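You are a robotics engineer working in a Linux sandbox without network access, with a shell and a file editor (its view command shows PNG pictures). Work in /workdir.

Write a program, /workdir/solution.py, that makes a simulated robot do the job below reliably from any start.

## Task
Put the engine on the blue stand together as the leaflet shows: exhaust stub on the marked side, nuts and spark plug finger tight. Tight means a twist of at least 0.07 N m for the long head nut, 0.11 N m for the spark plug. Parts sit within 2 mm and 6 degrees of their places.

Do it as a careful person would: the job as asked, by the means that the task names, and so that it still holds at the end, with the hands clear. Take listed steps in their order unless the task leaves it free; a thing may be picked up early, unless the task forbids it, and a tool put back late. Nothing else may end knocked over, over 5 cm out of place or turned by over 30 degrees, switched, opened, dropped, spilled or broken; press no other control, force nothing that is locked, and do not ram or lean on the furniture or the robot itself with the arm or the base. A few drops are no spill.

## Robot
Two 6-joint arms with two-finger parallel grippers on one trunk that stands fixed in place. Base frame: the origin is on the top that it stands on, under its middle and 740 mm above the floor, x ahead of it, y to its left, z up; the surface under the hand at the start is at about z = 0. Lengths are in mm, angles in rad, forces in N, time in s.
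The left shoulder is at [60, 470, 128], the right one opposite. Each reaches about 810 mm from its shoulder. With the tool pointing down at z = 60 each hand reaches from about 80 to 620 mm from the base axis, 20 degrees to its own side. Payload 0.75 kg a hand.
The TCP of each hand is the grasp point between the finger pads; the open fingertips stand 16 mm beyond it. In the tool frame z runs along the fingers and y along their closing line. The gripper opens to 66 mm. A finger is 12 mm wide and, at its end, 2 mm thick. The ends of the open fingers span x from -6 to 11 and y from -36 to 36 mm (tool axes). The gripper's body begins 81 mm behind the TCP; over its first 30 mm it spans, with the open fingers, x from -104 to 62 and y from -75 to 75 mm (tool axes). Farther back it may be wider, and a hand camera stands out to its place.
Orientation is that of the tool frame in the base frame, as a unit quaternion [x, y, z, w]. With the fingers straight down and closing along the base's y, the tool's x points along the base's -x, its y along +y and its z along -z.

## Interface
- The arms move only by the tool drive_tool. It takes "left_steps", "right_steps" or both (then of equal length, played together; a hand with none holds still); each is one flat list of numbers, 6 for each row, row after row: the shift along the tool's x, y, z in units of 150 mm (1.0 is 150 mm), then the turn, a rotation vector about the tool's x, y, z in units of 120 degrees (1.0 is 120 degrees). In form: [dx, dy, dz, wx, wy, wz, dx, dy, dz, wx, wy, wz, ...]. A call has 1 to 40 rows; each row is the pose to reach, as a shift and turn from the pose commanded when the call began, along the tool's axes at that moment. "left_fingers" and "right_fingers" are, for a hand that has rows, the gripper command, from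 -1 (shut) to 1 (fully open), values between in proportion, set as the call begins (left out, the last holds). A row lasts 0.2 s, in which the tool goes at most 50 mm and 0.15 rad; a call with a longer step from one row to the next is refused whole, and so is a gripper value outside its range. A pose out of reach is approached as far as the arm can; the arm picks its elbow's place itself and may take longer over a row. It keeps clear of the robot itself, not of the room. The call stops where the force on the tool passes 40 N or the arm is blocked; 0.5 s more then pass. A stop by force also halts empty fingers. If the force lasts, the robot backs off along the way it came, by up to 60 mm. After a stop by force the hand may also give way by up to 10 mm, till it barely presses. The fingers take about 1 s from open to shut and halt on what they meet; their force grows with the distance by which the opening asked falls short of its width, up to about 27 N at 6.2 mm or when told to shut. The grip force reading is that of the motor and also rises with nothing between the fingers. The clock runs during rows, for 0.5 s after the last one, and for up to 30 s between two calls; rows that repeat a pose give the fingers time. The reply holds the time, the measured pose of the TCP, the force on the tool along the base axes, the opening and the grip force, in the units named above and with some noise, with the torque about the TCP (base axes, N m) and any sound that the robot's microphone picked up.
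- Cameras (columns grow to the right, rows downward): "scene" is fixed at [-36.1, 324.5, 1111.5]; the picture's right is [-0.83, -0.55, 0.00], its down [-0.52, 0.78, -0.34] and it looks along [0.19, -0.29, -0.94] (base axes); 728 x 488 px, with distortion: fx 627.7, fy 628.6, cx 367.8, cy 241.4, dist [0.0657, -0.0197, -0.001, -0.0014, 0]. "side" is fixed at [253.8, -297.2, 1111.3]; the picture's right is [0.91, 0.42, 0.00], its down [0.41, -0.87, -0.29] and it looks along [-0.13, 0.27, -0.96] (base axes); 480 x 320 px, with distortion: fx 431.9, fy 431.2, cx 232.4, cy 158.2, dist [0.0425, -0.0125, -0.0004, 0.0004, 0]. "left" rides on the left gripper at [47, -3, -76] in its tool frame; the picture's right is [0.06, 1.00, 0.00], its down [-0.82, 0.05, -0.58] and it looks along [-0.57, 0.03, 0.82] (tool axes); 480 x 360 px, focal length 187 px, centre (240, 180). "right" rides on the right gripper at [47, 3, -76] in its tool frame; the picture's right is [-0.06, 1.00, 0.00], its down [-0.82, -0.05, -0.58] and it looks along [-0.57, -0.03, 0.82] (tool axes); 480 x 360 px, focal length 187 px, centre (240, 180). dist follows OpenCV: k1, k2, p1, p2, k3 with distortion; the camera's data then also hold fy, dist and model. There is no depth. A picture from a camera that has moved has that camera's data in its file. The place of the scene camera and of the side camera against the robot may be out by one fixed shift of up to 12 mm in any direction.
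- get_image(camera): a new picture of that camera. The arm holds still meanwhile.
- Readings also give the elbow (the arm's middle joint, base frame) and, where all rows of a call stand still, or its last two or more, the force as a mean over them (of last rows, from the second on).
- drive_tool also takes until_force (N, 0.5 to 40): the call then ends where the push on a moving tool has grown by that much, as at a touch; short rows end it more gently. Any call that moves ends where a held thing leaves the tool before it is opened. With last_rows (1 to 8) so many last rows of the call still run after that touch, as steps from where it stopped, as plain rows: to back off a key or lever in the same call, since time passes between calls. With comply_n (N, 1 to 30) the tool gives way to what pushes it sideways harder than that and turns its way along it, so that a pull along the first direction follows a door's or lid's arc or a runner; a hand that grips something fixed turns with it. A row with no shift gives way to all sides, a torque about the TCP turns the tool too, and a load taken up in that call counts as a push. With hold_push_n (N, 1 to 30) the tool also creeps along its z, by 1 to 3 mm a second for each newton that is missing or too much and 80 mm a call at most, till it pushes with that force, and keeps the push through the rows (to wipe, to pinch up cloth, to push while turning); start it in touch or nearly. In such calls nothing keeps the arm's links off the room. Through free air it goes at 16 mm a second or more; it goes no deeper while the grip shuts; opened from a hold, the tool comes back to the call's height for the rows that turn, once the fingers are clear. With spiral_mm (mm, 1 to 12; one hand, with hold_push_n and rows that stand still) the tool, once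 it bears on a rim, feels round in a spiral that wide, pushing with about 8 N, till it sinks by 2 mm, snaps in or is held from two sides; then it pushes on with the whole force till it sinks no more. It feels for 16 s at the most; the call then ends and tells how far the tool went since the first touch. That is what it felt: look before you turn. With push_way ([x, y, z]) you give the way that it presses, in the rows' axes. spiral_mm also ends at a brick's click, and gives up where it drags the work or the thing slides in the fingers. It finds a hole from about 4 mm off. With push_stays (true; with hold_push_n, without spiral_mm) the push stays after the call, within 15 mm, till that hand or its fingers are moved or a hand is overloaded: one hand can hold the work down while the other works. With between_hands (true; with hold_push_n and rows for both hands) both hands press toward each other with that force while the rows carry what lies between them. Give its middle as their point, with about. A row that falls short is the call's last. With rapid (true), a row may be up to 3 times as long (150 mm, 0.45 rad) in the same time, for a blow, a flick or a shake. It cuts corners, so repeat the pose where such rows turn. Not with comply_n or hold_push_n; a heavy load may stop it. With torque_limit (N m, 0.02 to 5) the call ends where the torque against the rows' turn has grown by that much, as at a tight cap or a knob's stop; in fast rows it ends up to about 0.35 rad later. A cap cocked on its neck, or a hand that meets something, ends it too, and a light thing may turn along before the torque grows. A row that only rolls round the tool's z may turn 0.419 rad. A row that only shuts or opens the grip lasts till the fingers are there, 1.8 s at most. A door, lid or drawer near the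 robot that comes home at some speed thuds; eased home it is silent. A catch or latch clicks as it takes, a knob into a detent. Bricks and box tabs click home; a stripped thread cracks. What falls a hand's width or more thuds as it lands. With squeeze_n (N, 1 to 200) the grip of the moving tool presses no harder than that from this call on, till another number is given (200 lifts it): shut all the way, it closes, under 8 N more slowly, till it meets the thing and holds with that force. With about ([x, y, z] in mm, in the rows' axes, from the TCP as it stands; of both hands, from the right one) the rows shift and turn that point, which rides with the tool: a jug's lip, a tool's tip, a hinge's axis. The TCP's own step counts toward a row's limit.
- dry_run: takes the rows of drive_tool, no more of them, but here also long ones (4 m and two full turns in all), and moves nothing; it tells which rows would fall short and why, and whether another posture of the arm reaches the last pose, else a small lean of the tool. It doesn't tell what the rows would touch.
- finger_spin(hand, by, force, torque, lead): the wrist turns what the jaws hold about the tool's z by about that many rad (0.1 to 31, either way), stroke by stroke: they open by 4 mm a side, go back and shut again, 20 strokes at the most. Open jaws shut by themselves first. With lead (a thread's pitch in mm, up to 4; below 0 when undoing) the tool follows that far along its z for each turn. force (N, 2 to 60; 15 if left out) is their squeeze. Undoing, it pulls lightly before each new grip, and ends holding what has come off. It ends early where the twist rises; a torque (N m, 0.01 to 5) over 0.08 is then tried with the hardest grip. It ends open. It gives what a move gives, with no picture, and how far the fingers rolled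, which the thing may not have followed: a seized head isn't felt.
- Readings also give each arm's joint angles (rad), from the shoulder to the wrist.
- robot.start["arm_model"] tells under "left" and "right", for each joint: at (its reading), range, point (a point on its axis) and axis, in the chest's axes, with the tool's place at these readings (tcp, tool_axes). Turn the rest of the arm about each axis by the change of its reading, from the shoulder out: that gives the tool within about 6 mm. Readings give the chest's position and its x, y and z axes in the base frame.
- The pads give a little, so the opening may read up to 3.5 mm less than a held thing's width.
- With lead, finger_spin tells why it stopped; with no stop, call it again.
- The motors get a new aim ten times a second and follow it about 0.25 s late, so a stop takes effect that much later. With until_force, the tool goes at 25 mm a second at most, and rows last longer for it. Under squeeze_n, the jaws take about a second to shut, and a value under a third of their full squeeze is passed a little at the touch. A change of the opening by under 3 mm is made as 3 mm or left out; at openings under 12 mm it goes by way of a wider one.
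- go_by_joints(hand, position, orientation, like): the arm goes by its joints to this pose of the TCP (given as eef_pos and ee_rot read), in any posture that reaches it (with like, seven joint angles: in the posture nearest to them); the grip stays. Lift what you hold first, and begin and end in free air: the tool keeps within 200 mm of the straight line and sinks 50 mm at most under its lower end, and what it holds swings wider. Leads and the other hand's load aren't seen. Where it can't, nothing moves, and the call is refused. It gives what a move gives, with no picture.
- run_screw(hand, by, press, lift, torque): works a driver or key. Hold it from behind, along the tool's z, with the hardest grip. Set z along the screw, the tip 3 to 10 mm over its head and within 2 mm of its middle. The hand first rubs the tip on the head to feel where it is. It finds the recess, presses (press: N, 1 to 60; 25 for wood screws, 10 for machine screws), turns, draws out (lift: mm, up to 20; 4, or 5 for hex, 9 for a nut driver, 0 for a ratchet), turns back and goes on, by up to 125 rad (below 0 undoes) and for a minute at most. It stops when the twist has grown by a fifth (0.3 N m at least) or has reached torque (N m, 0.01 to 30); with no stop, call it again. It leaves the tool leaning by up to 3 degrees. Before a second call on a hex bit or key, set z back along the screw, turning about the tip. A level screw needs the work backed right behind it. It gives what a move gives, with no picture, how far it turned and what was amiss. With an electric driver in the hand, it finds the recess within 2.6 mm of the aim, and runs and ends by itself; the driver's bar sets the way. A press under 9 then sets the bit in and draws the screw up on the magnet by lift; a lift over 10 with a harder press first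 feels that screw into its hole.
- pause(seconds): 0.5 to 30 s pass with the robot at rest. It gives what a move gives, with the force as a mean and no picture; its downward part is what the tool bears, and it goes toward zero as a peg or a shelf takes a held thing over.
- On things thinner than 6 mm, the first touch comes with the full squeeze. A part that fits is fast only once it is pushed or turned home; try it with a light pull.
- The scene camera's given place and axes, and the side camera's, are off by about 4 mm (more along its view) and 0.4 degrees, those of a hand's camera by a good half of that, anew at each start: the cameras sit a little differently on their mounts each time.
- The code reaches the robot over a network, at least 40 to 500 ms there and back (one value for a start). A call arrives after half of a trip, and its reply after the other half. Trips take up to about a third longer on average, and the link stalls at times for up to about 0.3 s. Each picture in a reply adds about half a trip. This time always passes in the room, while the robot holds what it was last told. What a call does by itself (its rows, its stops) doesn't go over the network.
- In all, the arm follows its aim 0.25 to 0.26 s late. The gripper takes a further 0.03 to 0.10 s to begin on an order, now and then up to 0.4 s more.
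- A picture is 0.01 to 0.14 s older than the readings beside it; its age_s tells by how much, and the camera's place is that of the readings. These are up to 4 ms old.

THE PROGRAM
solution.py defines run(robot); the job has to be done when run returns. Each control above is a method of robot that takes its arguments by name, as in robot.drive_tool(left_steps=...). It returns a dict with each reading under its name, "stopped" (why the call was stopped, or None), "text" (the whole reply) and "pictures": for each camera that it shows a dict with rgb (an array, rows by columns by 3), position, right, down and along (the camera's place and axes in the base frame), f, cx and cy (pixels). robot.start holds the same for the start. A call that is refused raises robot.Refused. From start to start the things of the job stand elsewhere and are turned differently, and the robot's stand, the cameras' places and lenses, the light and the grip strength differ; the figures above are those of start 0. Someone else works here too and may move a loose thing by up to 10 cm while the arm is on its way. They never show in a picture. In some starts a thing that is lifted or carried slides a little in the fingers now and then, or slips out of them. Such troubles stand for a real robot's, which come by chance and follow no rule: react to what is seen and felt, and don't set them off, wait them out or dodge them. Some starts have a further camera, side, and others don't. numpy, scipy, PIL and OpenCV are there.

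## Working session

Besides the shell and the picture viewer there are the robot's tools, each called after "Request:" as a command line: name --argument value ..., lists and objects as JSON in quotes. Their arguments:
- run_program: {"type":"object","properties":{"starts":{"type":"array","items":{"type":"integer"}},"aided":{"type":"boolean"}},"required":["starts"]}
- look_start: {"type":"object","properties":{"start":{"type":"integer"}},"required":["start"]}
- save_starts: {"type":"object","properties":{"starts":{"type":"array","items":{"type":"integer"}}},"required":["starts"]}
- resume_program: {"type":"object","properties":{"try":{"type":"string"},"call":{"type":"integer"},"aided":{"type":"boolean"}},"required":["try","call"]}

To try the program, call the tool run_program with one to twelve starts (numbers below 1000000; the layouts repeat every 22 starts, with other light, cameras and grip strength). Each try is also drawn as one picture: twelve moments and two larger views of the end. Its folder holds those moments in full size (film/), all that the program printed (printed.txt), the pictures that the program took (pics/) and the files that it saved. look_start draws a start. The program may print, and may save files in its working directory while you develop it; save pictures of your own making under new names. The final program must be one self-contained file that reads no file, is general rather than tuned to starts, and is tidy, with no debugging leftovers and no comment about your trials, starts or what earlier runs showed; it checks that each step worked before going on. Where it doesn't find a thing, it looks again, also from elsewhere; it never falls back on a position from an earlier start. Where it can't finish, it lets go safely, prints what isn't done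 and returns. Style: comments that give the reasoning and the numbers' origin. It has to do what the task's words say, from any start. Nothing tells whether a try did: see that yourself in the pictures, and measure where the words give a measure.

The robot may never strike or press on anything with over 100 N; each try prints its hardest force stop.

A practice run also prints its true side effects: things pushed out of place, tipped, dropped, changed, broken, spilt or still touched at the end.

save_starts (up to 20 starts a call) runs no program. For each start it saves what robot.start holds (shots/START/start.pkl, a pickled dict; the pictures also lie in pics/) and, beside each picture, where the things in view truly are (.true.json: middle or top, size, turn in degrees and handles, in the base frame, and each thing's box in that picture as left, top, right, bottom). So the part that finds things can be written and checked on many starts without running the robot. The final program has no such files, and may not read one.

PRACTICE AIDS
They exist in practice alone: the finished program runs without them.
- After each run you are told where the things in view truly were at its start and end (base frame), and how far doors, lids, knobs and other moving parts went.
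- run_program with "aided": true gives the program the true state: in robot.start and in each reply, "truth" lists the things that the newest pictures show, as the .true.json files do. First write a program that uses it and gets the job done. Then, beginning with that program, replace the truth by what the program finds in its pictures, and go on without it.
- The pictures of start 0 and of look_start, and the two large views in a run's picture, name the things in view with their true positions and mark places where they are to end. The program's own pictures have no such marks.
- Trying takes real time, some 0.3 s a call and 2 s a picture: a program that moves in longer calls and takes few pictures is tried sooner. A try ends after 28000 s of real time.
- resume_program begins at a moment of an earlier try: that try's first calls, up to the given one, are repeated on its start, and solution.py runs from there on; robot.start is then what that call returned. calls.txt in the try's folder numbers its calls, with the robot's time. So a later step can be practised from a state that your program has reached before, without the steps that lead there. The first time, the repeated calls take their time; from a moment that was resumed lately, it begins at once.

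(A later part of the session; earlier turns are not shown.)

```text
truly, at the start (base frame, mm): base gasket middle [17.0, 272.0, 22.0], turned -98.0 degrees; cylinder middle [165.0, 184.0, 39.0], turned -82.0 degrees; head gasket middle [2.0, 169.0, 22.0], turned -98.0 degrees; cylinder head middle [201.0, 296.0, 11.0], turned -95.0 degrees; long head nut middle [118.0, -180.0, 22.0], turned -123.0 degrees; long head nut middle [91.0, -222.0, 22.0], turned -123.0 degrees; long head nut middle [64.0, -264.0, 22.0], turned -123.0 degrees; spark plug middle [-39.0, -240.0, 52.0], turned -123.0 degrees; engine leaflet middle [399.0, 309.0, 133.0], turned -82.0 degrees
truly, at the end (base frame, mm): base gasket middle [17.0, 272.0, 22.0], turned -98.0 degrees; cylinder middle [165.0, 184.0, 39.0], turned -82.0 degrees; head gasket middle [2.0, 169.0, 22.0], turned -98.0 degrees; cylinder head middle [201.0, 296.0, 11.0], turned -95.0 degrees; long head nut middle [117.0, -180.0, 22.0], turned -122.0 degrees; long head nut middle [90.0, -223.0, 22.0], turned -122.0 degrees; long head nut middle [63.0, -265.0, 22.0], turned -122.0 degrees; spark plug middle [-40.0, -241.0, 52.0], turned -123.0 degrees; engine leaflet middle [399.0, 309.0, 133.0], turned -82.0 degrees
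0.12 -0.25] F [-2.8 -5.5 -2.8]
   #78 see r crankcase 0.81 moved [-0.33  0.7  -0.01  0.12  0.03 -0.  ]
   #78 see r dowel 1 0.00 moved [0. 0. 0. 0. 0. 0.]
   #78 see r dowel 1 0.00 moved [0. 0. 0. 0. 0. 0.]
clear [0. 0. 0.] 3.7215130446689415e-06 0.0
Could not put on a dowel: the dowel is not where it was.
== trouble Lost('the dowel is not where it was') call 78   File "solution.py", line 1733, in fit
    Fitting(plan).run()
    ~~~~~~~~~~~~~~~~~^^
  File "solution.py", line 1546, in run
    self.check(self.let_go())
    ~~~~~~~~~~^^^^^^^^^^^^^^^
  File "solution.py", line 1521, in check
    raise Lost(self.name)

   #81 t180 r fingers 27.4 -> 27.6 force 0.0 moved [ 0.2 -0.1  0. ]
   #82 t181 r n3 by [ 0.12  0.38 19.71] miss [ 0.28 -0.08 -1.61] dq [-0.01  0.21 -0.   -0.01  0.15  0.3 ] F [-3.2 -5.6 -3.2]
== mark fit dowel 0 call 82 t 181.4 real 437 cpu 49 12:56:58
Could not put on a dowel: no hand reaches both the dowel and its place.
== trouble Trouble('no hand reaches both the dowel and its place') call 82   File "solution.py", line 1771, in work
    action(what)
    ~~~~~~^^^^^^
  File "solution.py", line 1905, in g
    return f(self, what)
  File "solution.py", line 1730, in fit
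    raise Trouble(f'no hand reaches both the {seat.kind} and its place')

   #85 t184 r fingers 35.6 -> 35.5 force 0.1 moved [ 0.1 -0.1 -0.1]
   #86 t185 r n2 by [0.07 0.24 9.82] miss [ 0.33 -0.24 -1.32] dq [-0.02  0.09  0.14 -0.06  0.09  0.3 ] F [-2.8 -5.3 -3. ]
== mark fit dowel 0 call 86 t 185.3 real 443 cpu 49 12:57:03
Could not put on a dowel: no hand reaches both the dowel and its place.
== trouble Trouble('no hand reaches both the dowel and its place') call 86   File "solution.py", line 1771, in work
    action(what)
    ~~~~~~^^^^^^
  File "solution.py", line 1905, in g
    return f(self, what)
  File "solution.py", line 1730, in fit
    raise Trouble(f'no hand reaches both the {seat.kind} and its place')

   #89 t188 r fingers 43.5 -> 43.4 force 0.1 moved [ 0.1 -0.1  0. ]
   #91 t196 r n32 by [ 208.7 -399.6   46.4] miss [-1.7 -0.1  1. ] dq [ 0.11 -0.17 -0.02 -0.09  0.33  0.08] F [2.2 0.8 2.2]
Not done: put on a dowel; put on a dowel; put on a base gasket; put on a cylinder; put on a head gasket; put on a head; put on a washer; put on a washer; put on a washer; put on a washer; put on a nut; put on a nut; put on a nut; put on a nut; tighten a nut; tighten a nut; tighten a nut; tighten a nut; put on a plug; tighten a plug.
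calls 91 robot s 196.2 real s 452 cpu 49 rss 223
```

```bash
cd /workdir; ls; wc -l src/*.py dev/*.py; ls runs | tail -30
```

```text
dev
pics
runs
shots
solution.py
src
start0
v
    78 src/10_geom.py
   110 src/20_shape.py
   215 src/25_parts.py
   206 src/30_view.py
   149 src/40_arm.py
   205 src/50_world.py
   122 src/60_hand.py
   128 src/70_grips.py
   108 src/75_scout.py
   225 src/80_fit.py
   152 src/85_screw.py
    90 src/90_job.py
    14 dev/a1.py
    12 dev/a2.py
    14 dev/a3.py
    13 dev/a4.py
    46 dev/base0.py
    12 dev/build.py
    13 dev/cam.py
    24 dev/dbg.py
    25 dev/e1.py
    10 dev/e2.py
    37 dev/e3.py
    29 dev/e4.py
    32 dev/f1.py
    61 dev/f2.py
    19 dev/full.py
   133 dev/hooks.py
    52 dev/kin.py
     9 dev/l2.py
     9 dev/lay.py
    18 dev/m1.py
    36 dev/m2.py
    37 dev/m3.py
    12 dev/m4.py
    40 dev/m5.py
    22 dev/m6.py
    18 dev/m7.py
    57 dev/measure.py
    14 dev/mont.py
    24 dev/off.py
    27 dev/off2.py
    15 dev/pic.py
    23 dev/plans.py
    36 dev/prof.py
    29 dev/q1.py
    14 dev/rect.py
    38 dev/s1.py
    24 dev/s2.py
     9 dev/s3.py
    23 dev/sag.py
    32 dev/sag2.py
    38 dev/show.py
    23 dev/st19.py
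    26 dev/sv.py
    26 dev/t1.py
    14 dev/t2.py
    19 dev/x1.py
    22 dev/x2.py
    38 dev/x3.py
    16 dev/x4.py
    33 dev/x5.py
    34 dev/x6.py
    33 dev/x7.py
    23 dev/x8.py
    25 dev/x9.py
  3270 total
009_start22
010_start22
011_start22
012_start22
013_start22
014_start22
015_start22
016_start22
017_start22
018_start22
019_start22
020_start22
021_start22
022_start22
023_start22
024_start22
025_start0
025_start11
025_start14
026_start1
026_start12
026_start19
026_start2
026_start3
026_start4
026_start5
026_start6
026_start7
026_start8
026_start9
```

```bash
cd /workdir; cat src/10_geom.py src/20_shape.py src/25_parts.py
```

```text
import collections
import contextlib
import dataclasses
import functools
import itertools
import math
import numpy as np
import cv2
from scipy.spatial import ConvexHull
from scipy.spatial.transform import Rotation

# ------------------------------------------------------------------ poses
# A pose is a 4 x 4 matrix; lengths are in mm, angles in degrees unless a
# name or a comment says rad.


def pose(p=(0, 0, 0), R=None):
    T = np.eye(4)
    T[:3, 3] = p
    if R is not None:
        T[:3, :3] = R
    return T


def shift(x=0., y=0., z=0.):
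    return pose((x, y, z))


def turn(axis, degrees):
    c, s = math.cos(math.radians(degrees)), math.sin(math.radians(degrees))
    i, j = {'x': (1, 2), 'y': (2, 0), 'z': (0, 1)}[axis]
    T = np.eye(4)
    T[i, i], T[i, j], T[j, i], T[j, j] = c, -s, s, c
    return T


def inv(T):
    return pose(-T[:3, :3].T @ T[:3, 3], T[:3, :3].T)


def apply(T, points):
    return np.asarray(points, float) @ T[:3, :3].T + T[:3, 3]


def twist(v):
    """The pose of a shift v[:3] and a rotation vector v[3:] (rad)."""
    return pose(v[:3], cv2.Rodrigues(np.array(v[3:], float))[0])


def untwist(T):
    return np.r_[T[:3, 3], Rotation.from_matrix(T[:3, :3]).as_rotvec()]


def gap(A, B):
    """Distance and angle between two poses."""
    v = untwist(inv(A) @ B)
    return np.linalg.norm(v[:3]), math.degrees(np.linalg.norm(v[3:]))


def heading(T):
    return math.degrees(math.atan2(T[1, 0] - T[0, 1], T[0, 0] + T[1, 1]))


def lean(T):
    return math.degrees(math.acos(min(1., T[2, 2])))


def upright(x, y, z=0., yaw=0.):
    return shift(x, y, z) @ turn('z', yaw)


def wrap(angle, period=360.):
    return (angle + period / 2) % period - period / 2


def spread(mm, degrees):
    """Standard deviations of a twist, from one or three numbers each."""
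    return np.r_[np.broadcast_to(mm, 3), np.radians(np.broadcast_to(degrees, 3))].astype(float)


# ------------------------------------------------------------------ shapes

class Shape:
    """A thing as its visible edges, a few convex solids, and points on their skin.

    An edge point has a place, a direction and a sign: +1 where the picture is
    brighter to the left of the direction (seen from above), -1 where darker,
    0 where that depends on the light. The side of an upright rod is given by
    the rod's axis and a signed radius, since it moves with the viewpoint.
    """

    def __init__(self, pitch=2.5):
        self.pitch = pitch
        self.edges = np.zeros((0, 9))
        self.solids = []
        self.skin = np.zeros((0, 3))

    def _add(self, P, D, radius=0., sign=0, weight=1.):
        D = np.broadcast_to(D, P.shape)
        rest = np.tile([radius, sign, weight], (len(P), 1))
        self.edges = np.vstack([self.edges, np.c_[P, D / np.linalg.norm(D, axis=1)[:, None], rest]])

    def _steps(self, length, least=2):
        n = max(least, int(round(length / self.pitch)))
        return (np.arange(n) + .5) / n

    def line(self, a, b, **kind):
        a, b = np.array(a, float), np.array(b, float)
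        self._add(a + np.outer(self._steps(np.linalg.norm(b - a)), b - a), b - a, **kind)

    def circle(self, x, y, z, r, start=0, end=360, **kind):
        span = math.radians(end - start)
        a = math.radians(start) + span * self._steps(span * r, int(span * 2.6))
        self._add(np.c_[x + r * np.cos(a), y + r * np.sin(a), z + 0 * a],
                  np.c_[-np.sin(a), np.cos(a), 0 * a], **kind)

    def outline(self, hx, hy, r, z, x=0., y=0., **kind):
        """A level rectangle of half sizes hx, hy with corners of radius r."""
        for k, (sx, sy) in enumerate(((1, 1), (-1, 1), (-1, -1), (1, -1))):
            if r > 0:
                self.circle(x + sx * (hx - r), y + sy * (hy - r), z, r, 90 * k, 90 * k + 90, **kind)
        for s in (1, -1):
            self.line((x + s * hx, y - s * (hy - r), z), (x + s * hx, y + s * (hy - r), z), **kind)
            self.line((x + s * (hx - r), y + s * hy, z), (x - s * (hx - r), y + s * hy, z), **kind)

    def rod(self, x, y, r, z0, z1, solid=True, **kind):
        for s in (1, -1):
            self.line((x, y, z0), (x, y, z1), radius=s * r, **kind)
        if solid:
            self.block(r, r, r, z0, z1, x, y)

    def block(self, hx, hy, r, z0, z1, x=0., y=0., place=np.eye(4)):
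        """A solid with the plan of outline(), as planes n.p + d <= 0."""
        a = np.radians(np.arange(0, 360, 22.5 if r else 90))
        nx, ny = np.cos(a), np.sin(a)
        reach = abs(nx) * (hx - r) + abs(ny) * (hy - r) + r * .985 + nx * x + ny * y
        planes = np.vstack([np.c_[nx, ny, 0 * a, -reach], [0, 0, 1, -z1], [0, 0, -1, z0]])
        self.solids.append(planes @ inv(place))
        corners = [(x + sx * (hx - r) + r * c, y + sy * (hy - r) + r * s)
                   for sx, sy in ((1, 1), (-1, 1), (-1, -1), (1, -1)) for c, s in ((sx, 0), (0, sy))]
        posts = [np.linspace((*c, z0), (*c, z1), 2 + int((z1 - z0) / 15)) for c in set(corners)]
        self.skin = np.vstack([self.skin, apply(place, np.vstack(posts))])

    def hull(self, corners):
        """A convex solid from its corners."""
        corners = np.array(corners, float)
        hull = ConvexHull(corners)
        self.solids.append(np.unique(hull.equations.round(4), axis=0))
        seams = {tuple(sorted(face[[k, k - 1]])) for face in hull.simplices for k in range(3)}
        points = [np.linspace(corners[i], corners[j], 2 + int(math.dist(corners[i], corners[j]) / 15)) for i, j in seams]
        self.skin = np.vstack([self.skin, np.unique(np.vstack(points).round(1), axis=0)])

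    def join(self, other, T=np.eye(4)):
        e = other.edges.copy()
        e[:, :3], e[:, 3:6] = apply(T, e[:, :3]), e[:, 3:6] @ T[:3, :3].T
        self.edges = np.vstack([self.edges, e])
        self.solids += other.placed(T)
        self.skin = np.vstack([self.skin, apply(T, other.skin)])
        return self

    def placed(self, T):
        back = inv(T)
        return [planes @ back for planes in self.solids]


def hidden(points, solids, margin=.3):
    """Which points (camera frame) lie behind one of the solids, each shrunk by margin."""
    out = np.zeros(len(points), bool)
    for planes in solids:
        rate, at_eye = points @ planes[:, :3].T, planes[:, 3] + margin
        cross = -at_eye / np.where(abs(rate) < 1e-9, 1e-9, rate)
        enter = np.where(rate <= -1e-9, cross, 0).max(1)
        leave = np.where(rate > -1e-9, cross, 1).min(1)
        out |= enter < np.minimum(leave, 1)
    return out


def stacked(solids):
    """Solids as one array, filled up with copies of their first planes."""
    most = max(map(len, solids))
    return np.array([np.vstack([p, np.repeat(p[:1], most - len(p), 0)]) for p in solids], np.float32)


def distance(points, solids):
    """From the nearest point to the nearest of the stacked solids; never overrated, below 0 inside."""
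    if not len(points) or not len(solids):
        return math.inf
    return float((solids @ np.c_[points, np.ones(len(points))].T.astype(np.float32)).max(1).min())


# ------------------------------------------------------------------ the parts
# All sizes were measured by fitting these outlines to close pictures of the parts.
# Every loose part has its origin in the middle of its underside.

STUDS = [(24, 24), (-24, -24), (-24, 24), (24, -24)]
DOWEL_STUDS = [(-24, 24), (24, -24)]      # the two with a counterbore (leaflet, step 2)
DECK = 119.                               # height of the crankcase's deck above the bench
STUD_TOP = 102.8                          # above the deck, like all heights on the engine
CYLINDER_HEIGHT, HEAD_HEIGHT = 78., 22.
SPIGOT = 11.                              # the cylinder's collar below its flange sinks into the crankcase
STUB = shift(0, 0, 25) @ turn('x', 90)    # the exhaust stub's axis (z) in the cylinder


def crankcase_shape():
    """Origin in the middle of the deck; x points away from the marked side, y to the flywheel."""
    s = Shape(2.5)
    s.outline(36, 34, 8.2, 0)
    s.block(36, 34, 8.2, -40, 0)
    s.circle(0, 0, 0, 23.5, sign=-1)
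    for x, y in STUDS:
        s.rod(x, y, 3.2, 1, 84.2)
        s.rod(x, y, 3.45, 84.2, STUD_TOP - 2, weight=2)
        s.circle(x, y, 84.2, 3.45)
        s.circle(x, y, STUD_TOP, 2.2)
        s.block(2.2, 2.2, 2.2, 84, STUD_TOP, x, y)
    for x, y in DOWEL_STUDS:
        s.circle(x, y, 0, 6.55, sign=-1)
    s.rod(0, 0, 20, 14.8, 50.5)
    s.circle(0, 0, 52.7, 18)
    s.circle(0, 0, 14.8, 20)
    s.block(18, 18, 18, 15, 52.7)
    s.outline(85, 75, 0, 5 - DECK, x=25, weight=.4)
    s.block(50, 50, 50, -36, 52, place=shift(0, 0, -60) @ turn('x', 90))
    s.block(45, 45, 45, -70, -40, place=shift(0, 0, -60) @ turn('x', 90))
    s.block(45, 44, 8, -DECK, -35, x=58)
    return s


def gasket_shape(bore, hole):
    s = Shape(2)
    s.outline(32, 32, 7.7, .5)
    s.circle(0, 0, .5, bore)
    for x, y in STUDS:
        s.circle(x, y, .5, hole)
    return s


def cylinder_shape():
    s = Shape(2)
    top = CYLINDER_HEIGHT
    s.outline(35, 46, 14.5, top)
    s.circle(0, 0, top, 20, sign=-1)
    for x, y in STUDS:
        s.circle(x, y, top, 4.35, sign=-1, weight=2)
    # The fins repeat every 7 mm and would match at the wrong level, so only the flange is drawn below.
    s.block(35, 46, 14.5, 33, top)
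    s.outline(33, 33, 8, SPIGOT, weight=.5)
    s.block(33, 33, 8, SPIGOT, SPIGOT + 6)
    s.block(28, 28, 8, SPIGOT, 33)
    s.block(23, 23, 23, 0, SPIGOT)
    s.block(9.5, 9.5, 9.5, 28, 56, place=STUB)
    return s


def head_shape():
    s = Shape(2)
    top = HEAD_HEIGHT
    for x, y, hole, boss in [(0, 0, 6.95, 12.6)] + [(x, y, 3.95, 8.55) for x, y in STUDS]:
        s.circle(x, y, top, hole, sign=-1, weight=2)
        s.circle(x, y, top, boss, sign=1, weight=2)
        s.block(boss, boss, boss, 8, top, x, y)
    for k in range(-4, 5):
        half = 35.4 if abs(k) == 4 else 44.8
        s.outline(1.03, half, 0, top - .7, x=8.3 * k, sign=1, weight=.4)
        s.block(1.03, half, 0, 8, top - .7, x=8.3 * k)
    s.outline(35, 46, 14.4, 8.25, weight=.5)
    s.block(35, 46, 14.4, 0, 8.25)
    return s


def add_hexagon(s, flats, z0, z1):
    """A hexagonal prism with two of its flats facing x."""
    a = np.radians(30 + 60 * np.arange(7))
    corners = np.c_[np.cos(a), np.sin(a)] * flats / math.sqrt(3)
    for p, q in zip(corners[:-1], corners[1:]):
        s.line((*p, z1), (*q, z1))
        s.line((*p, z0), (*q, z0))
        s.line((*p, z0), (*p, z1))
    s.hull([(*p, z) for p in corners[:6] for z in (z0, z1)])


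def nut_shape():
    s = Shape(1.2)
    add_hexagon(s, 11, 0, 19.5)
    s.circle(0, 0, 19.5, 3.4, sign=-1, weight=2)
    return s


def dowel_shape():
    s = Shape(1.2)
    s.rod(0, 0, 4.7, 0, 15)
    s.circle(0, 0, 0, 4.7)
    s.circle(0, 0, 15, 4.7)
    s.circle(0, 0, 15, 3.5, sign=-1)
    return s


def washer_shape():
    s = Shape(1.2)
    s.circle(0, 0, 2, 7.05)
    s.circle(0, 0, 2, 3.7)
    s.block(7, 7, 7, .3, 2)
    return s


def plug_shape():
    s = Shape(1.5)
    s.circle(0, 0, 2.6, 7)
    s.rod(0, 0, 7, 2.6, 11)
    s.block(9.3, 9.3, 9.3, 12.4, 20.7)
    add_hexagon(s, 20.6, 20.7, 31.3)
    s.circle(0, 0, 31.3, 8.7)
    s.block(6.5, 6.5, 6.5, 31.3, 36)
    s.rod(0, 0, 6.1, 36, 46)
    s.rod(0, 0, 5.5, 46, 59.5)
    s.circle(0, 0, 62.3, 2.4)
    s.rod(0, 0, 2.4, 62.3, 66)
    s.block(2.4, 2.4, 2.4, 66, 72.4)
    s.circle(0, 0, 72.4, 2, weight=2)
    return s


def board_shape():
    """The bare parts board with its washer posts and the plug's socket."""
    s = Shape(3)
    s.outline(102, 80, 0, 12, sign=1)
    s.block(102, 80, 0, 0, 12)
    for x in (-75, -25, 25, 75):
        s.rod(x, -5, 5.5, 12, 21)
    s.rod(60, -55, 13.9, 12, 28.4)
    s.circle(60, -55, 12, 13.9)
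    s.circle(60, -55, 28.4, 13.9)
    return s


def rest_shape():
    s = Shape(4)
    s.outline(100, 42, 0, 12, sign=1, weight=.7)
    s.block(100, 42, 0, 0, 12)
    for x, y in itertools.product((-52, 52), (-28, 28)):
        s.block(20, 3, 0, 12, 20.7, x, y)
    return s


def leaflet_shape():
    """A tent of card that faces its own -y."""
    s = Shape(8)
    face = [(-210, -96.5, 0), (210, -96.5, 0), (210, 0, 265), (-210, 0, 265)]
    for k, weight in enumerate((2, 1, .3, 1)):
        s.line(face[k], face[(k + 1) % 4], sign=1, weight=weight)
    s.hull(face + [(-210, 96.5, 0), (210, 96.5, 0)])
    return s


@functools.lru_cache(maxsize=None)
def gripper_shape(width):
    """In the tool frame. The fingers' edges were fitted to the hand cameras' pictures at many widths."""
    s = Shape(2.5)
    for side in (1, -1):
        def at(points):
            return [(x, side * (y + width / 2), z) for x, y, z in points]
        s.line(*at([(8.9, -.1, 16.1), (.3, -.1, 16)]), sign=-side)
        s.line(*at([(-1.5, 0, 14.4), (-22.6, 5.9, -43.6)]), sign=-side)
        s.line(*at([(8.7, 2.3, 16), (16.2, 18.2, -21)]), sign=side)
        waist = [(-14.4, 3.7, -21), (15.5, 3.7, -21), (16, 17.8, -21), (-14.4, 17.8, -21)]
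        s.hull(at([(9.2, 0, 15.8), (-.9, 0, 15.8), (8.4, 1.9, 15.8), (-.9, 1.9, 15.8)] + waist))
        s.hull(at(waist + [(x, y, z) for x, z in ((27, -45), (-24, -50), (22, -81), (-22, -81)) for y in (6.5, 24)]))
    s.block(24, 75, 0, -112, -81)                     # rail
    s.block(32, 32, 0, -230, -112)                    # motor and wrist
    s.hull([(x, y, z) for x, z in ((-24, -115), (-24, -150), (-105, -100), (-105, -125), (-75, -150)) for y in (-23, 23)])  # bracket
    return s


def camera_shape():
    """The hand camera's housing; apart from the gripper, since it mustn't hide its own view."""
    s = Shape()
    s.hull([(x, y, z) for x, z in ((40, -76), (62, -72), (62, -105), (24, -105), (24, -90)) for y in (-14, 14)])
    return s


@functools.lru_cache(maxsize=None)
def robot_shape():
    """The mast and the arms' feet, in the base frame."""
    s = Shape()
    s.block(48, 48, 48, 0, 60)
    s.block(24, 24, 24, 60, 560)
    for y in (470, -470):
        s.block(105, 105, 70, 0, 25, 60, y)
        s.block(55, 55, 40, 25, 175, 60, y)
    return s


SHAPES = {'crankcase': crankcase_shape(), 'board': board_shape(), 'rest': rest_shape(), 'leaflet': leaflet_shape(),
          'dowel': dowel_shape(), 'base gasket': gasket_shape(24.1, 5.45), 'cylinder': cylinder_shape(),
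          'head gasket': gasket_shape(20.5, 4.2), 'head': head_shape(), 'washer': washer_shape(),
          'nut': nut_shape(), 'plug': plug_shape()}

# Where the small parts wait on the board and the gaskets on their rest.
ON_BOARD = ([('dowel', upright(x, -55, 12)) for x in (-75, -25)]
            + [('washer', upright(x, -5, 21.2)) for x in (-75, -25, 25, 75)]
            + [('nut', upright(x, 45, 12)) for x in (-75, -25, 25, 75)]
            + [('plug', upright(60, -55, 16))])
ON_REST = [('base gasket', upright(-52, 0, 21)), ('head gasket', upright(52, 0, 21))]
```

```bash
cd /workdir; cat src/30_view.py src/40_arm.py
```

```text
# ------------------------------------------------------------------ pictures

class View:
    """One picture, and the fitting of shapes to its edges."""

    def __init__(self, picture):
        self.rgb = picture['rgb']
        self.focal = np.array([picture['f'], picture.get('fy', picture['f'])], float)
        self.centre = np.array([picture['cx'], picture['cy']], float) - .5
        self.dist = np.array(picture.get('dist', np.zeros(5)), float)
        axes = np.array([picture[k] for k in ('right', 'down', 'along')], float).T
        self.place = pose(picture['position'], Rotation.from_matrix(axes).as_matrix())
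        # Dividing by the picture's mean level makes the edge thresholds hold in any light.
        self.image = cv2.GaussianBlur(self.rgb.astype(np.float32), (0, 0), .6)
        self.image *= 100 / max(30., float(np.mean(self.image)))
        self.size = np.array(self.rgb.shape[1::-1])
        self._slopes = None

    def project(self, points):
        xy = points[:, :2] / np.maximum(points[:, 2:], 1.)
        if self.dist.any():
            k1, k2, p1, p2, k3 = self.dist
            x, y = xy.T
            r2 = np.minimum(x * x + y * y, 1.5)
            k = 1 + r2 * (k1 + r2 * (k2 + r2 * k3))
            xy = np.c_[x * k + 2 * p1 * x * y + p2 * (r2 + 2 * x * x),
                       y * k + p1 * (r2 + 2 * y * y) + 2 * p2 * x * y]
        return xy * self.focal + self.centre

    def sample(self, uv):
        uv = uv.astype(np.float32)
        return cv2.remap(self.image, uv[..., 0], uv[..., 1], cv2.INTER_LINEAR, borderMode=cv2.BORDER_REPLICATE)

    def sight(self, shape, T, covers=(), border=3):
        """The edge points of a shape at T (camera frame) that should show."""
        e = shape.edges
        P = e[:, :3].copy()
        rods = e[:, 6] != 0
        to_eye = inv(T)[:2, 3] - P[rods, :2]
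        far = np.linalg.norm(to_eye, axis=1, keepdims=True)
        r = e[rods, 6:7]
        cos = np.minimum(abs(r) / far, 1.)
        P[rods, :2] += (abs(r) * cos * to_eye + r * np.sqrt(1 - cos ** 2) * to_eye[:, ::-1] * [-1, 1]) / far
        X = apply(T, P)
        uv = self.project(X)
        along = self.project(X + .05 * e[:, 3:6] @ T[:3, :3].T) - uv
        # An edge that runs toward the camera has no direction in the picture.
        length = np.linalg.norm(along, axis=1)
        true_length = length * X[:, 2] / (.05 * self.focal[0])
        keep = (X[:, 2] > 15) & (uv > border).all(1) & (uv < self.size - 1 - border).all(1) & (true_length > .15)
        # Covers are taken a little too large, but what lies right on one still shows.
        nearer = X[keep] * (1 - 2 / X[keep, 2:])
        keep[keep] = ~hidden(X[keep], shape.placed(T)) & ~hidden(nearer, covers, -.7)
        normal = np.c_[along[keep, 1], -along[keep, 0]] / length[keep, None]
        return P[keep], uv[keep], normal, e[keep, 7], e[keep, 8] * np.minimum(1., true_length[keep])

    def _strength(self, uv, normal, sign, offsets):
        """How sharply the colour changes across each edge, at offsets along its normal."""
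        line = uv[:, None] + normal[:, None] * np.r_[offsets[0] - .5, offsets, offsets[-1] + .5][None, :, None]
        side = (normal[:, ::-1] * [-1, 1])[:, None]
        profile = (self.sample(line - side) + self.sample(line) + self.sample(line + side)) / 3
        step = profile[:, 2:] - profile[:, :-2]
        grey = step.mean(2)
        colour = np.linalg.norm(step - grey[..., None], axis=2)
        grey = np.where(grey * sign[:, None] < 0, 0, grey)
        return np.sqrt(grey ** 2 + 2 * colour ** 2)

    def match(self, uv, normal, sign, reach):
        """Offset of the likeliest edge from each point, and how much it is worth (0 to 1)."""
        offsets = np.arange(-math.ceil(2 * reach) - 1, math.ceil(2 * reach) + 2) / 2
        g = self._strength(uv, normal, sign, offsets)
        mid = g[:, 1:-1]
        peak = (mid >= g[:, :-2]) & (mid > g[:, 2:])
        merit = peak * mid / (mid + 12) * np.exp(-(offsets[1:-1] / reach) ** 2)
        k, i = merit.argmax(1) + 1, np.arange(len(g))
        a, b, c = g[i, k - 1], g[i, k], g[i, k + 1]
        offset = offsets[k] + .25 * np.clip((a - c) / np.minimum(a - 2 * b + c, -1e-6), -1, 1)
        return offset, peak[i, k - 1] * b ** 2 / (b ** 2 + 25)

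    def refine(self, shape, T, prior, root, covers=(), reaches=(3, 3, 2, 2, 1.5, 1.5)):
        """Fit T to the edges, held near prior.

        root @ untwist(inv(prior) @ T) is the departure in standard deviations.
        Gives the pose, the share of edge points that were found, and the
        information matrix of a twist in the shape's frame.
        """
        share, info = 0., root.T @ root
        for reach in reaches:
            P, uv, normal, sign, weight = self.sight(shape, T, covers)
            if len(P) < 8:
                return T, 0., info
            offset, worth = self.match(uv, normal, sign, reach)
            J = np.stack([((self.project(apply(T @ twist(d), P)) - uv) * normal).sum(1) / 1e-4
                          for d in np.eye(6) * 1e-4], 1)
            away, step = root @ untwist(inv(prior) @ T), np.zeros(6)
            for _ in range(4):
                miss = offset - J @ step
                # 1 px for each point: neighbours err alike, so they don't average down fully.
                w = weight * worth / (1 + (miss / (.3 * reach)) ** 2) ** 2
                info = J.T @ (w[:, None] * J) + root.T @ root
                step = np.linalg.solve(info, J.T @ (w * offset) - root.T @ away)
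            T = T @ twist(step)
            share = float((weight * worth * np.exp(-(miss / .8) ** 2)).sum() / weight.sum())
        return T, share, info

    def slopes(self):
        """For 16 directions, a map (0 to 1) of edges that get brighter that way."""
        if self._slopes is None:
            gx, gy = (cv2.Sobel(self.image, cv2.CV_32F, *d, scale=.125) for d in ((1, 0), (0, 1)))
            mx, my = gx.mean(2), gy.mean(2)
            cx, cy = gx - mx[..., None], gy - my[..., None]
            total = mx ** 2 + my ** 2 + 2 * (cx ** 2 + cy ** 2).sum(2) + 1e-6
            maps = []
            for a in np.arange(16) * math.pi / 8:
                c, s = math.cos(a), math.sin(a)
                part = np.maximum(mx * c + my * s, 0) ** 2 + 2 * ((cx * c + cy * s) ** 2).sum(2)
                maps.append((part / total) ** 3 * part / (part + 40))
            maps += [np.maximum(maps[k], maps[k + 8]) for k in range(8)]
            # Taking off the local mean keeps busy places from matching everything.
            self._slopes = [cv2.GaussianBlur(m, (0, 0), .8) - .7 * cv2.GaussianBlur(m, (0, 0), 5) for m in maps]
        return self._slopes

    def search(self, shape, T, reach, covers=(), most=350):
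        """Slide the shape's outline up to reach px over the picture: best score and slide."""
        P, uv, normal, sign, weight = self.sight(shape, T, covers, border=-reach // 2)
        if len(P) < 8:
            return -1., np.zeros(2)
        pick = np.linspace(0, len(P) - 1, min(most, len(P))).astype(int)
        angle = np.round(np.arctan2(normal[:, 1], normal[:, 0]) * 8 / math.pi).astype(int)
        layer = np.where(sign == 0, 16 + angle % 8, (angle + 8 * (sign < 0)) % 16)
        maps, n = self.slopes(), 2 * reach + 1
        total = np.zeros((n, n), np.float32)
        for i in pick:
            u, v = np.round(uv[i]).astype(int) - reach
            patch = maps[layer[i]][max(v, 0):max(v + n, 0), max(u, 0):max(u + n, 0)]
            total[max(-v, 0):max(-v, 0) + patch.shape[0], max(-u, 0):max(-u, 0) + patch.shape[1]] += weight[i] * patch
        v, u = np.unravel_index(total.argmax(), total.shape)
        return float(total[v, u] / weight[pick].sum()), np.array([u - reach, v - reach])

    def find(self, shape, prior, cov, covers):
        """As refine(), but first searching as far as cov lets the shape stray in the picture."""
        root = np.linalg.cholesky(np.linalg.inv(cov)).T
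        P, uv = self.sight(shape, prior, covers, border=-30)[:2]
        if len(P) < 8:
            return prior, 0., root.T @ root
        ways = np.linalg.inv(root)
        moves = np.stack([self.project(apply(prior @ twist(way * 1e-3), P)) - uv for way in ways.T], 2) / 1e-3
        stray = math.sqrt((moves ** 2).sum() / len(P) / 2)
        starts = [prior]
        if stray > 1.2:
            # search() covers slides; the three strongest other changes of the outline are tried in steps of 2 px.
            slide = np.linalg.pinv(moves.mean(0))
            warps = (moves - moves.mean(0)) @ (np.eye(6) - slide @ moves.mean(0))
            _, sizes, axes = np.linalg.svd(warps.reshape(-1, 6) / math.sqrt(len(P)), full_matrices=False)
            counts = np.minimum((4, 2, 1), np.round(2.2 * sizes[:3] / 2)).astype(int)
            tries = []
            for amounts in itertools.product(*(np.arange(-n, n + 1) * 2.2 / (n + .5) for n in counts)):
                step = amounts @ axes[:3]
                score, by = self.search(shape, prior @ twist(ways @ step), int(min(60, 3 + 3 * stray)), covers)
                tries.append((score, step + slide @ by))
            for _, step in sorted(tries, key=lambda t: -t[0])[:4]:
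                for _ in range(2):
                    step = step + slide @ self.search(shape, prior @ twist(ways @ step), 5, covers)[1]
                starts.append(prior @ twist(ways @ step))
        reaches = (4, 3, 3, 2, 2, 1.5, 1.5) if stray > 1.2 else (3, 2, 2, 1.5, 1.5)
        fits = [self.refine(shape, T, prior, root, covers, reaches) for T in starts]
        # A fit that lies many standard deviations off has to be that much clearer to count.
        fits = [(T, share - .003 * np.sum((root @ untwist(inv(prior) @ T)) ** 2), info) for T, share, info in fits]
        return max(fits, key=lambda fit: fit[1])

    def on_level(self, place, uv, z):
        """Where the ray through a pixel meets the level z, for the camera at place."""
        ray = place[:3, :3] @ np.r_[(uv - self.centre) / self.focal, 1]
        return place[:3, 3] + ray * (z - place[2, 3]) / min(ray[2], -1e-3)

    def sweep(self, place, shape, z, yaws, area, covers):
        """The likeliest poses, best first, of a shape that stands on the level z within area (x, y ranges)."""
        back, middle = inv(place), shape.edges[:, :3].mean(0)
        sparse = Shape().join(shape)
        sparse.edges = shape.edges[::1 + len(shape.edges) // 260]
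        radius = np.linalg.norm(shape.edges[:, :2] - middle[:2], axis=1).mean()

        def slid(T, reach, covers=()):
            score, by = self.search(sparse, back @ T, reach, covers)
            uv = self.project(apply(back @ T, [middle]))[0]
            return score, pose(self.on_level(place, uv + by, z + middle[2]) - self.on_level(place, uv, z + middle[2])) @ T

        tries = []
        for uv in itertools.product(*(range(0, n + 30, 60) for n in self.size)):
            spot = self.on_level(place, np.array(uv), z + middle[2])
            if all(lo - 50 < v < hi + 50 for v, (lo, hi) in zip(spot, area)):
                # Neighbouring turns differ by about 4 px at the outline.
                step = np.clip(math.degrees(4 * apply(back, spot)[2] / self.focal[0] / radius), 3, 15)
                for yaw in np.arange(*yaws, step):
                    tries.append((*slid(upright(*spot[:2], z, yaw) @ shift(*-middle[:2]), 32), step))
        found = []
        for _, T, step in sorted(tries, key=lambda t: -t[0])[:14]:
            turns = [T @ shift(*middle) @ turn('z', step * k / 4) @ shift(*-middle) for k in range(-2, 3)]
            T = back @ max((slid(t, 6) for t in turns), key=lambda t: t[0])[1]
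            # The whole shape counts, so that a scrap of it in view can't pass for a find.
            T, share, _ = self.refine(shape, T, T, np.diag(1 / spread((10, 10, 3), (.3, .3, 5))), covers)
            seen = len(self.sight(shape, T, covers)[0]) / max(1, len(self.sight(shape, T, border=-10000)[0]))
            found.append((share * min(1., .3 + seen), place @ T))
        return sorted(found, key=lambda f: -f[0])


# ------------------------------------------------------------------ the arms
# Link sizes and joint ranges are those of robot.start["arm_model"].

SIDES = {'left': -1, 'right': 1}
DOWN = turn('y', 180)
UPPER_ARM, FOREARM, HAND = math.hypot(60, 300), 300., 200.
ELBOW_BEND = math.degrees(math.atan2(60, 300))
# The robot won't swing an arm past 76.3 degrees toward its mast. The other limits leave room for the
# lead against friction and keep off the stretched elbow and the straight wrist.
LOWEST = np.array([-60, -95, 22, -170, 10, -173])
HIGHEST = np.array([75.6, 66, 174, 170, 124.5, 173])


def links(side, q):
    """Elbow and tool frames at the joint angles q."""
    s = SIDES[side]
    elbow = shift(60, -470 * s, 128) @ turn('z', s * q[0]) @ turn('y', q[1]) @ shift(60, 0, 300) @ turn('y', q[2] - 90)
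    wrist = elbow @ shift(FOREARM) @ turn('x', s * q[3]) @ turn('y', q[4]) @ turn('x', s * q[5])
    return elbow, wrist @ shift(HAND) @ turn('y', 90)


def joints(side, T):
    """The joint angles for a tool pose, elbow up; out of reach they give a stretched elbow."""
    s = SIDES[side]
    w = T[:3, 3] - HAND * T[:3, 2] - (60, -470 * s, 128)
    bend = math.acos(np.clip((w @ w - UPPER_ARM ** 2 - FOREARM ** 2) / (2 * UPPER_ARM * FOREARM), -1, 1))
    rise = math.atan2(math.hypot(w[0], w[1]), w[2]) - math.atan2(FOREARM * math.sin(bend), UPPER_ARM + FOREARM * math.cos(bend))
    swing, rise, bend = np.degrees([math.atan2(w[1], w[0]), rise, bend])
    M = (turn('z', swing) @ turn('y', rise + bend - 90)).T[:3, :3] @ (T @ turn('y', -90))[:3, :3]
    wrist = np.degrees([s * math.atan2(M[1, 0], -M[2, 0]), math.acos(np.clip(M[0, 0], -1, 1)), s * math.atan2(M[0, 1], M[0, 2])])
    return np.r_[s * swing, rise - ELBOW_BEND, bend + ELBOW_BEND, wrist]


def slack(q):
    """Degrees to the nearest limit."""
    return float(min((q - LOWEST).min(), (HIGHEST - q).min()))


def paced(side, path, mm=34., degrees=5.7):
    """A path of joint angles cut into rows of even length, without its start."""
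    path = np.vstack([np.linspace(a, b, 2 + int(abs(b - a).max() / 3), endpoint=False) for a, b in zip(path, path[1:])] + [path[-1]])
    tools = [links(side, q)[1] for q in path]
    rows = np.cumsum([0] + [max(np.divide(gap(a, b), (mm, degrees))) + 1e-9 for a, b in zip(tools, tools[1:])])
    marks = np.linspace(0, rows[-1], 1 + math.ceil(rows[-1]))[1:]
    return np.stack([np.interp(marks, rows, joint) for joint in path.T], 1)


def burden(q):
    """Shoulder and elbow sag and rub in step with the levers of what they carry; 1 at middle reach."""
    upper, fore = np.radians([q[1], q[1] + q[2]])
    reach = 60 * math.cos(upper) + 300 * math.sin(upper) + FOREARM * math.sin(fore)
    return np.array([1, max(.4, (reach + 40) / 370), max(.5, math.sin(fore)), 1, 1, 1])


class Arm:
    """One arm as its motors know it.

    A joint comes to rest at its aim, plus a sag, less its friction in the way
    that it last moved. Both are learned from each move and added to the aim.
    """

    # How the joints scatter about that from call to call (degrees), from stepping them to and fro.
    SCATTER = np.array([.1, .12, .16, .15, .17, .17])

    def __init__(self, robot, side):
        self.robot, self.side = robot, side
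        self.read(robot.start)
        self.sag = np.array([0, .95, .6, 0, 0, 0])
        self.friction = np.array([.3, .5, .42, .12, .1, .25])
        self.doubt = np.tile(np.diag([.2, .1]) ** 2, (6, 1, 1))
        self.way, self.unsure = np.zeros(6), False
        self.aim = self.aim_for(self.q)

    def read(self, reply):
        def get(name):
            return reply[self.side + '_' + name]
        self.reply, self.stopped = reply, reply['stopped']
        tool = pose(get('eef_pos'), Rotation.from_quat(get('ee_rot')).as_matrix())
        self.q, self.width, self.force = joints(self.side, tool), get('grip_width'), np.array(get('contact_force'))
        self.twist = float(tool[:3, 2] @ get('torque'))

    def aim_for(self, q):
        return q - burden(q) * (self.sag - self.friction * self.way)

    def send(self, aims, **options):
        """Drive through the aims, 20 rows a call so that no turn nears half a circle."""
        aims = np.vstack([paced(self.side, step, 45, 8) for step in zip([self.aim, *aims], aims)])
        for k in range(0, len(aims), 20):
            back = inv(links(self.side, self.aim)[1])
            rows = [untwist(back @ links(self.side, a)[1]) / spread(150, 120) for a in aims[k:k + 20]]
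            self.read(self.robot.drive_tool(**{self.side + '_steps': np.ravel(rows).tolist()}, **options))
            self.aim = aims[k:k + 20][-1]
            if self.stopped:
                self.way, self.unsure = np.zeros(6), True
                self.aim = self.aim_for(self.q)
                return False
        return True

    def drive(self, rows, dwell=1, free=True, **options):
        """Follow rows of joint readings; free says that nothing is expected to hold the arm back."""
        start, passed, aims = self.q, self.q, []
        for row in rows:
            # A joint changes its way once it has to go back by more than the readings' grain.
            moves = abs(row - passed) > .05
            self.way = np.where(moves, np.sign(row - passed), self.way)
            passed = np.where(moves, row, passed)
            aims.append(self.aim_for(row))
        done = self.send(np.array(aims + aims[-1:] * dwell), **options)
        if done and free and self.unsure:
            # A stop has moved the robot's own aim; free again, the joints tell where it lies.
            self.aim, self.unsure = self.aim_for(self.q), False
            self.doubt += np.diag([.15, 0]) ** 2
        elif done and free:
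            self.learn(rows[-1], abs(rows[-1] - start).max())
        return done

    def learn(self, goal, travel):
        """A Kalman step for each joint; sag and friction change with the posture."""
        self.doubt += np.diag([.04 ** 2 + min(.15, .005 * travel) ** 2, min(.04, .002 * travel) ** 2])
        # Near the stretched elbow, half a millimetre of reach is a large turn of three joints.
        stretch = np.array([0, .06, .12, 0, .06, 0]) / math.sin(math.radians(goal[2] - ELBOW_BEND) / 2)
        for j, scale in enumerate(burden(goal)):
            h = scale * np.array([1, -self.way[j]])
            gain = self.doubt[j] @ h / (h @ self.doubt[j] @ h + self.SCATTER[j] ** 2 + stretch[j] ** 2)
            step = gain * np.clip(self.q[j] - goal[j], -1, 1)
            self.sag[j] += step[0]
            self.friction[j] = np.clip(self.friction[j] + step[1], 0, 1.2)
            self.doubt[j] -= np.outer(gain, h @ self.doubt[j])

    def fingers(self, width, relax=False):
        """The command runs from -1 (shut) to 1 (66 mm).

        With relax, the joints drop their lead against friction, which would make them creep when shaken.
        """
        if relax:
            self.way = np.zeros(6)
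        self.send([self.aim_for(self.q) if relax else self.aim], **{self.side + '_fingers': float(np.clip(width / 33 - 1, -1, 1))})

    def roll(self, degrees, pace=23., **options):
        """Turn the tool about its own z with the last joint alone, which may go 24 degrees a row."""
        steps = np.linspace(0, degrees, 1 + math.ceil(abs(degrees) / pace))[1:]
        rows = [(0, 0, 0, 0, 0, step / 120) for step in [*steps, degrees]]
        before, sign = self.q[5], SIDES[self.side]
        self.read(self.robot.drive_tool(**{self.side + '_steps': np.ravel(rows).tolist()}, **options))
        self.way[5] = 0 if self.stopped else np.sign(degrees) * sign
        self.aim = np.r_[self.aim[:5], self.q[5] if self.stopped else self.aim[5] + degrees * sign]
        return (self.q[5] - before) * sign
```

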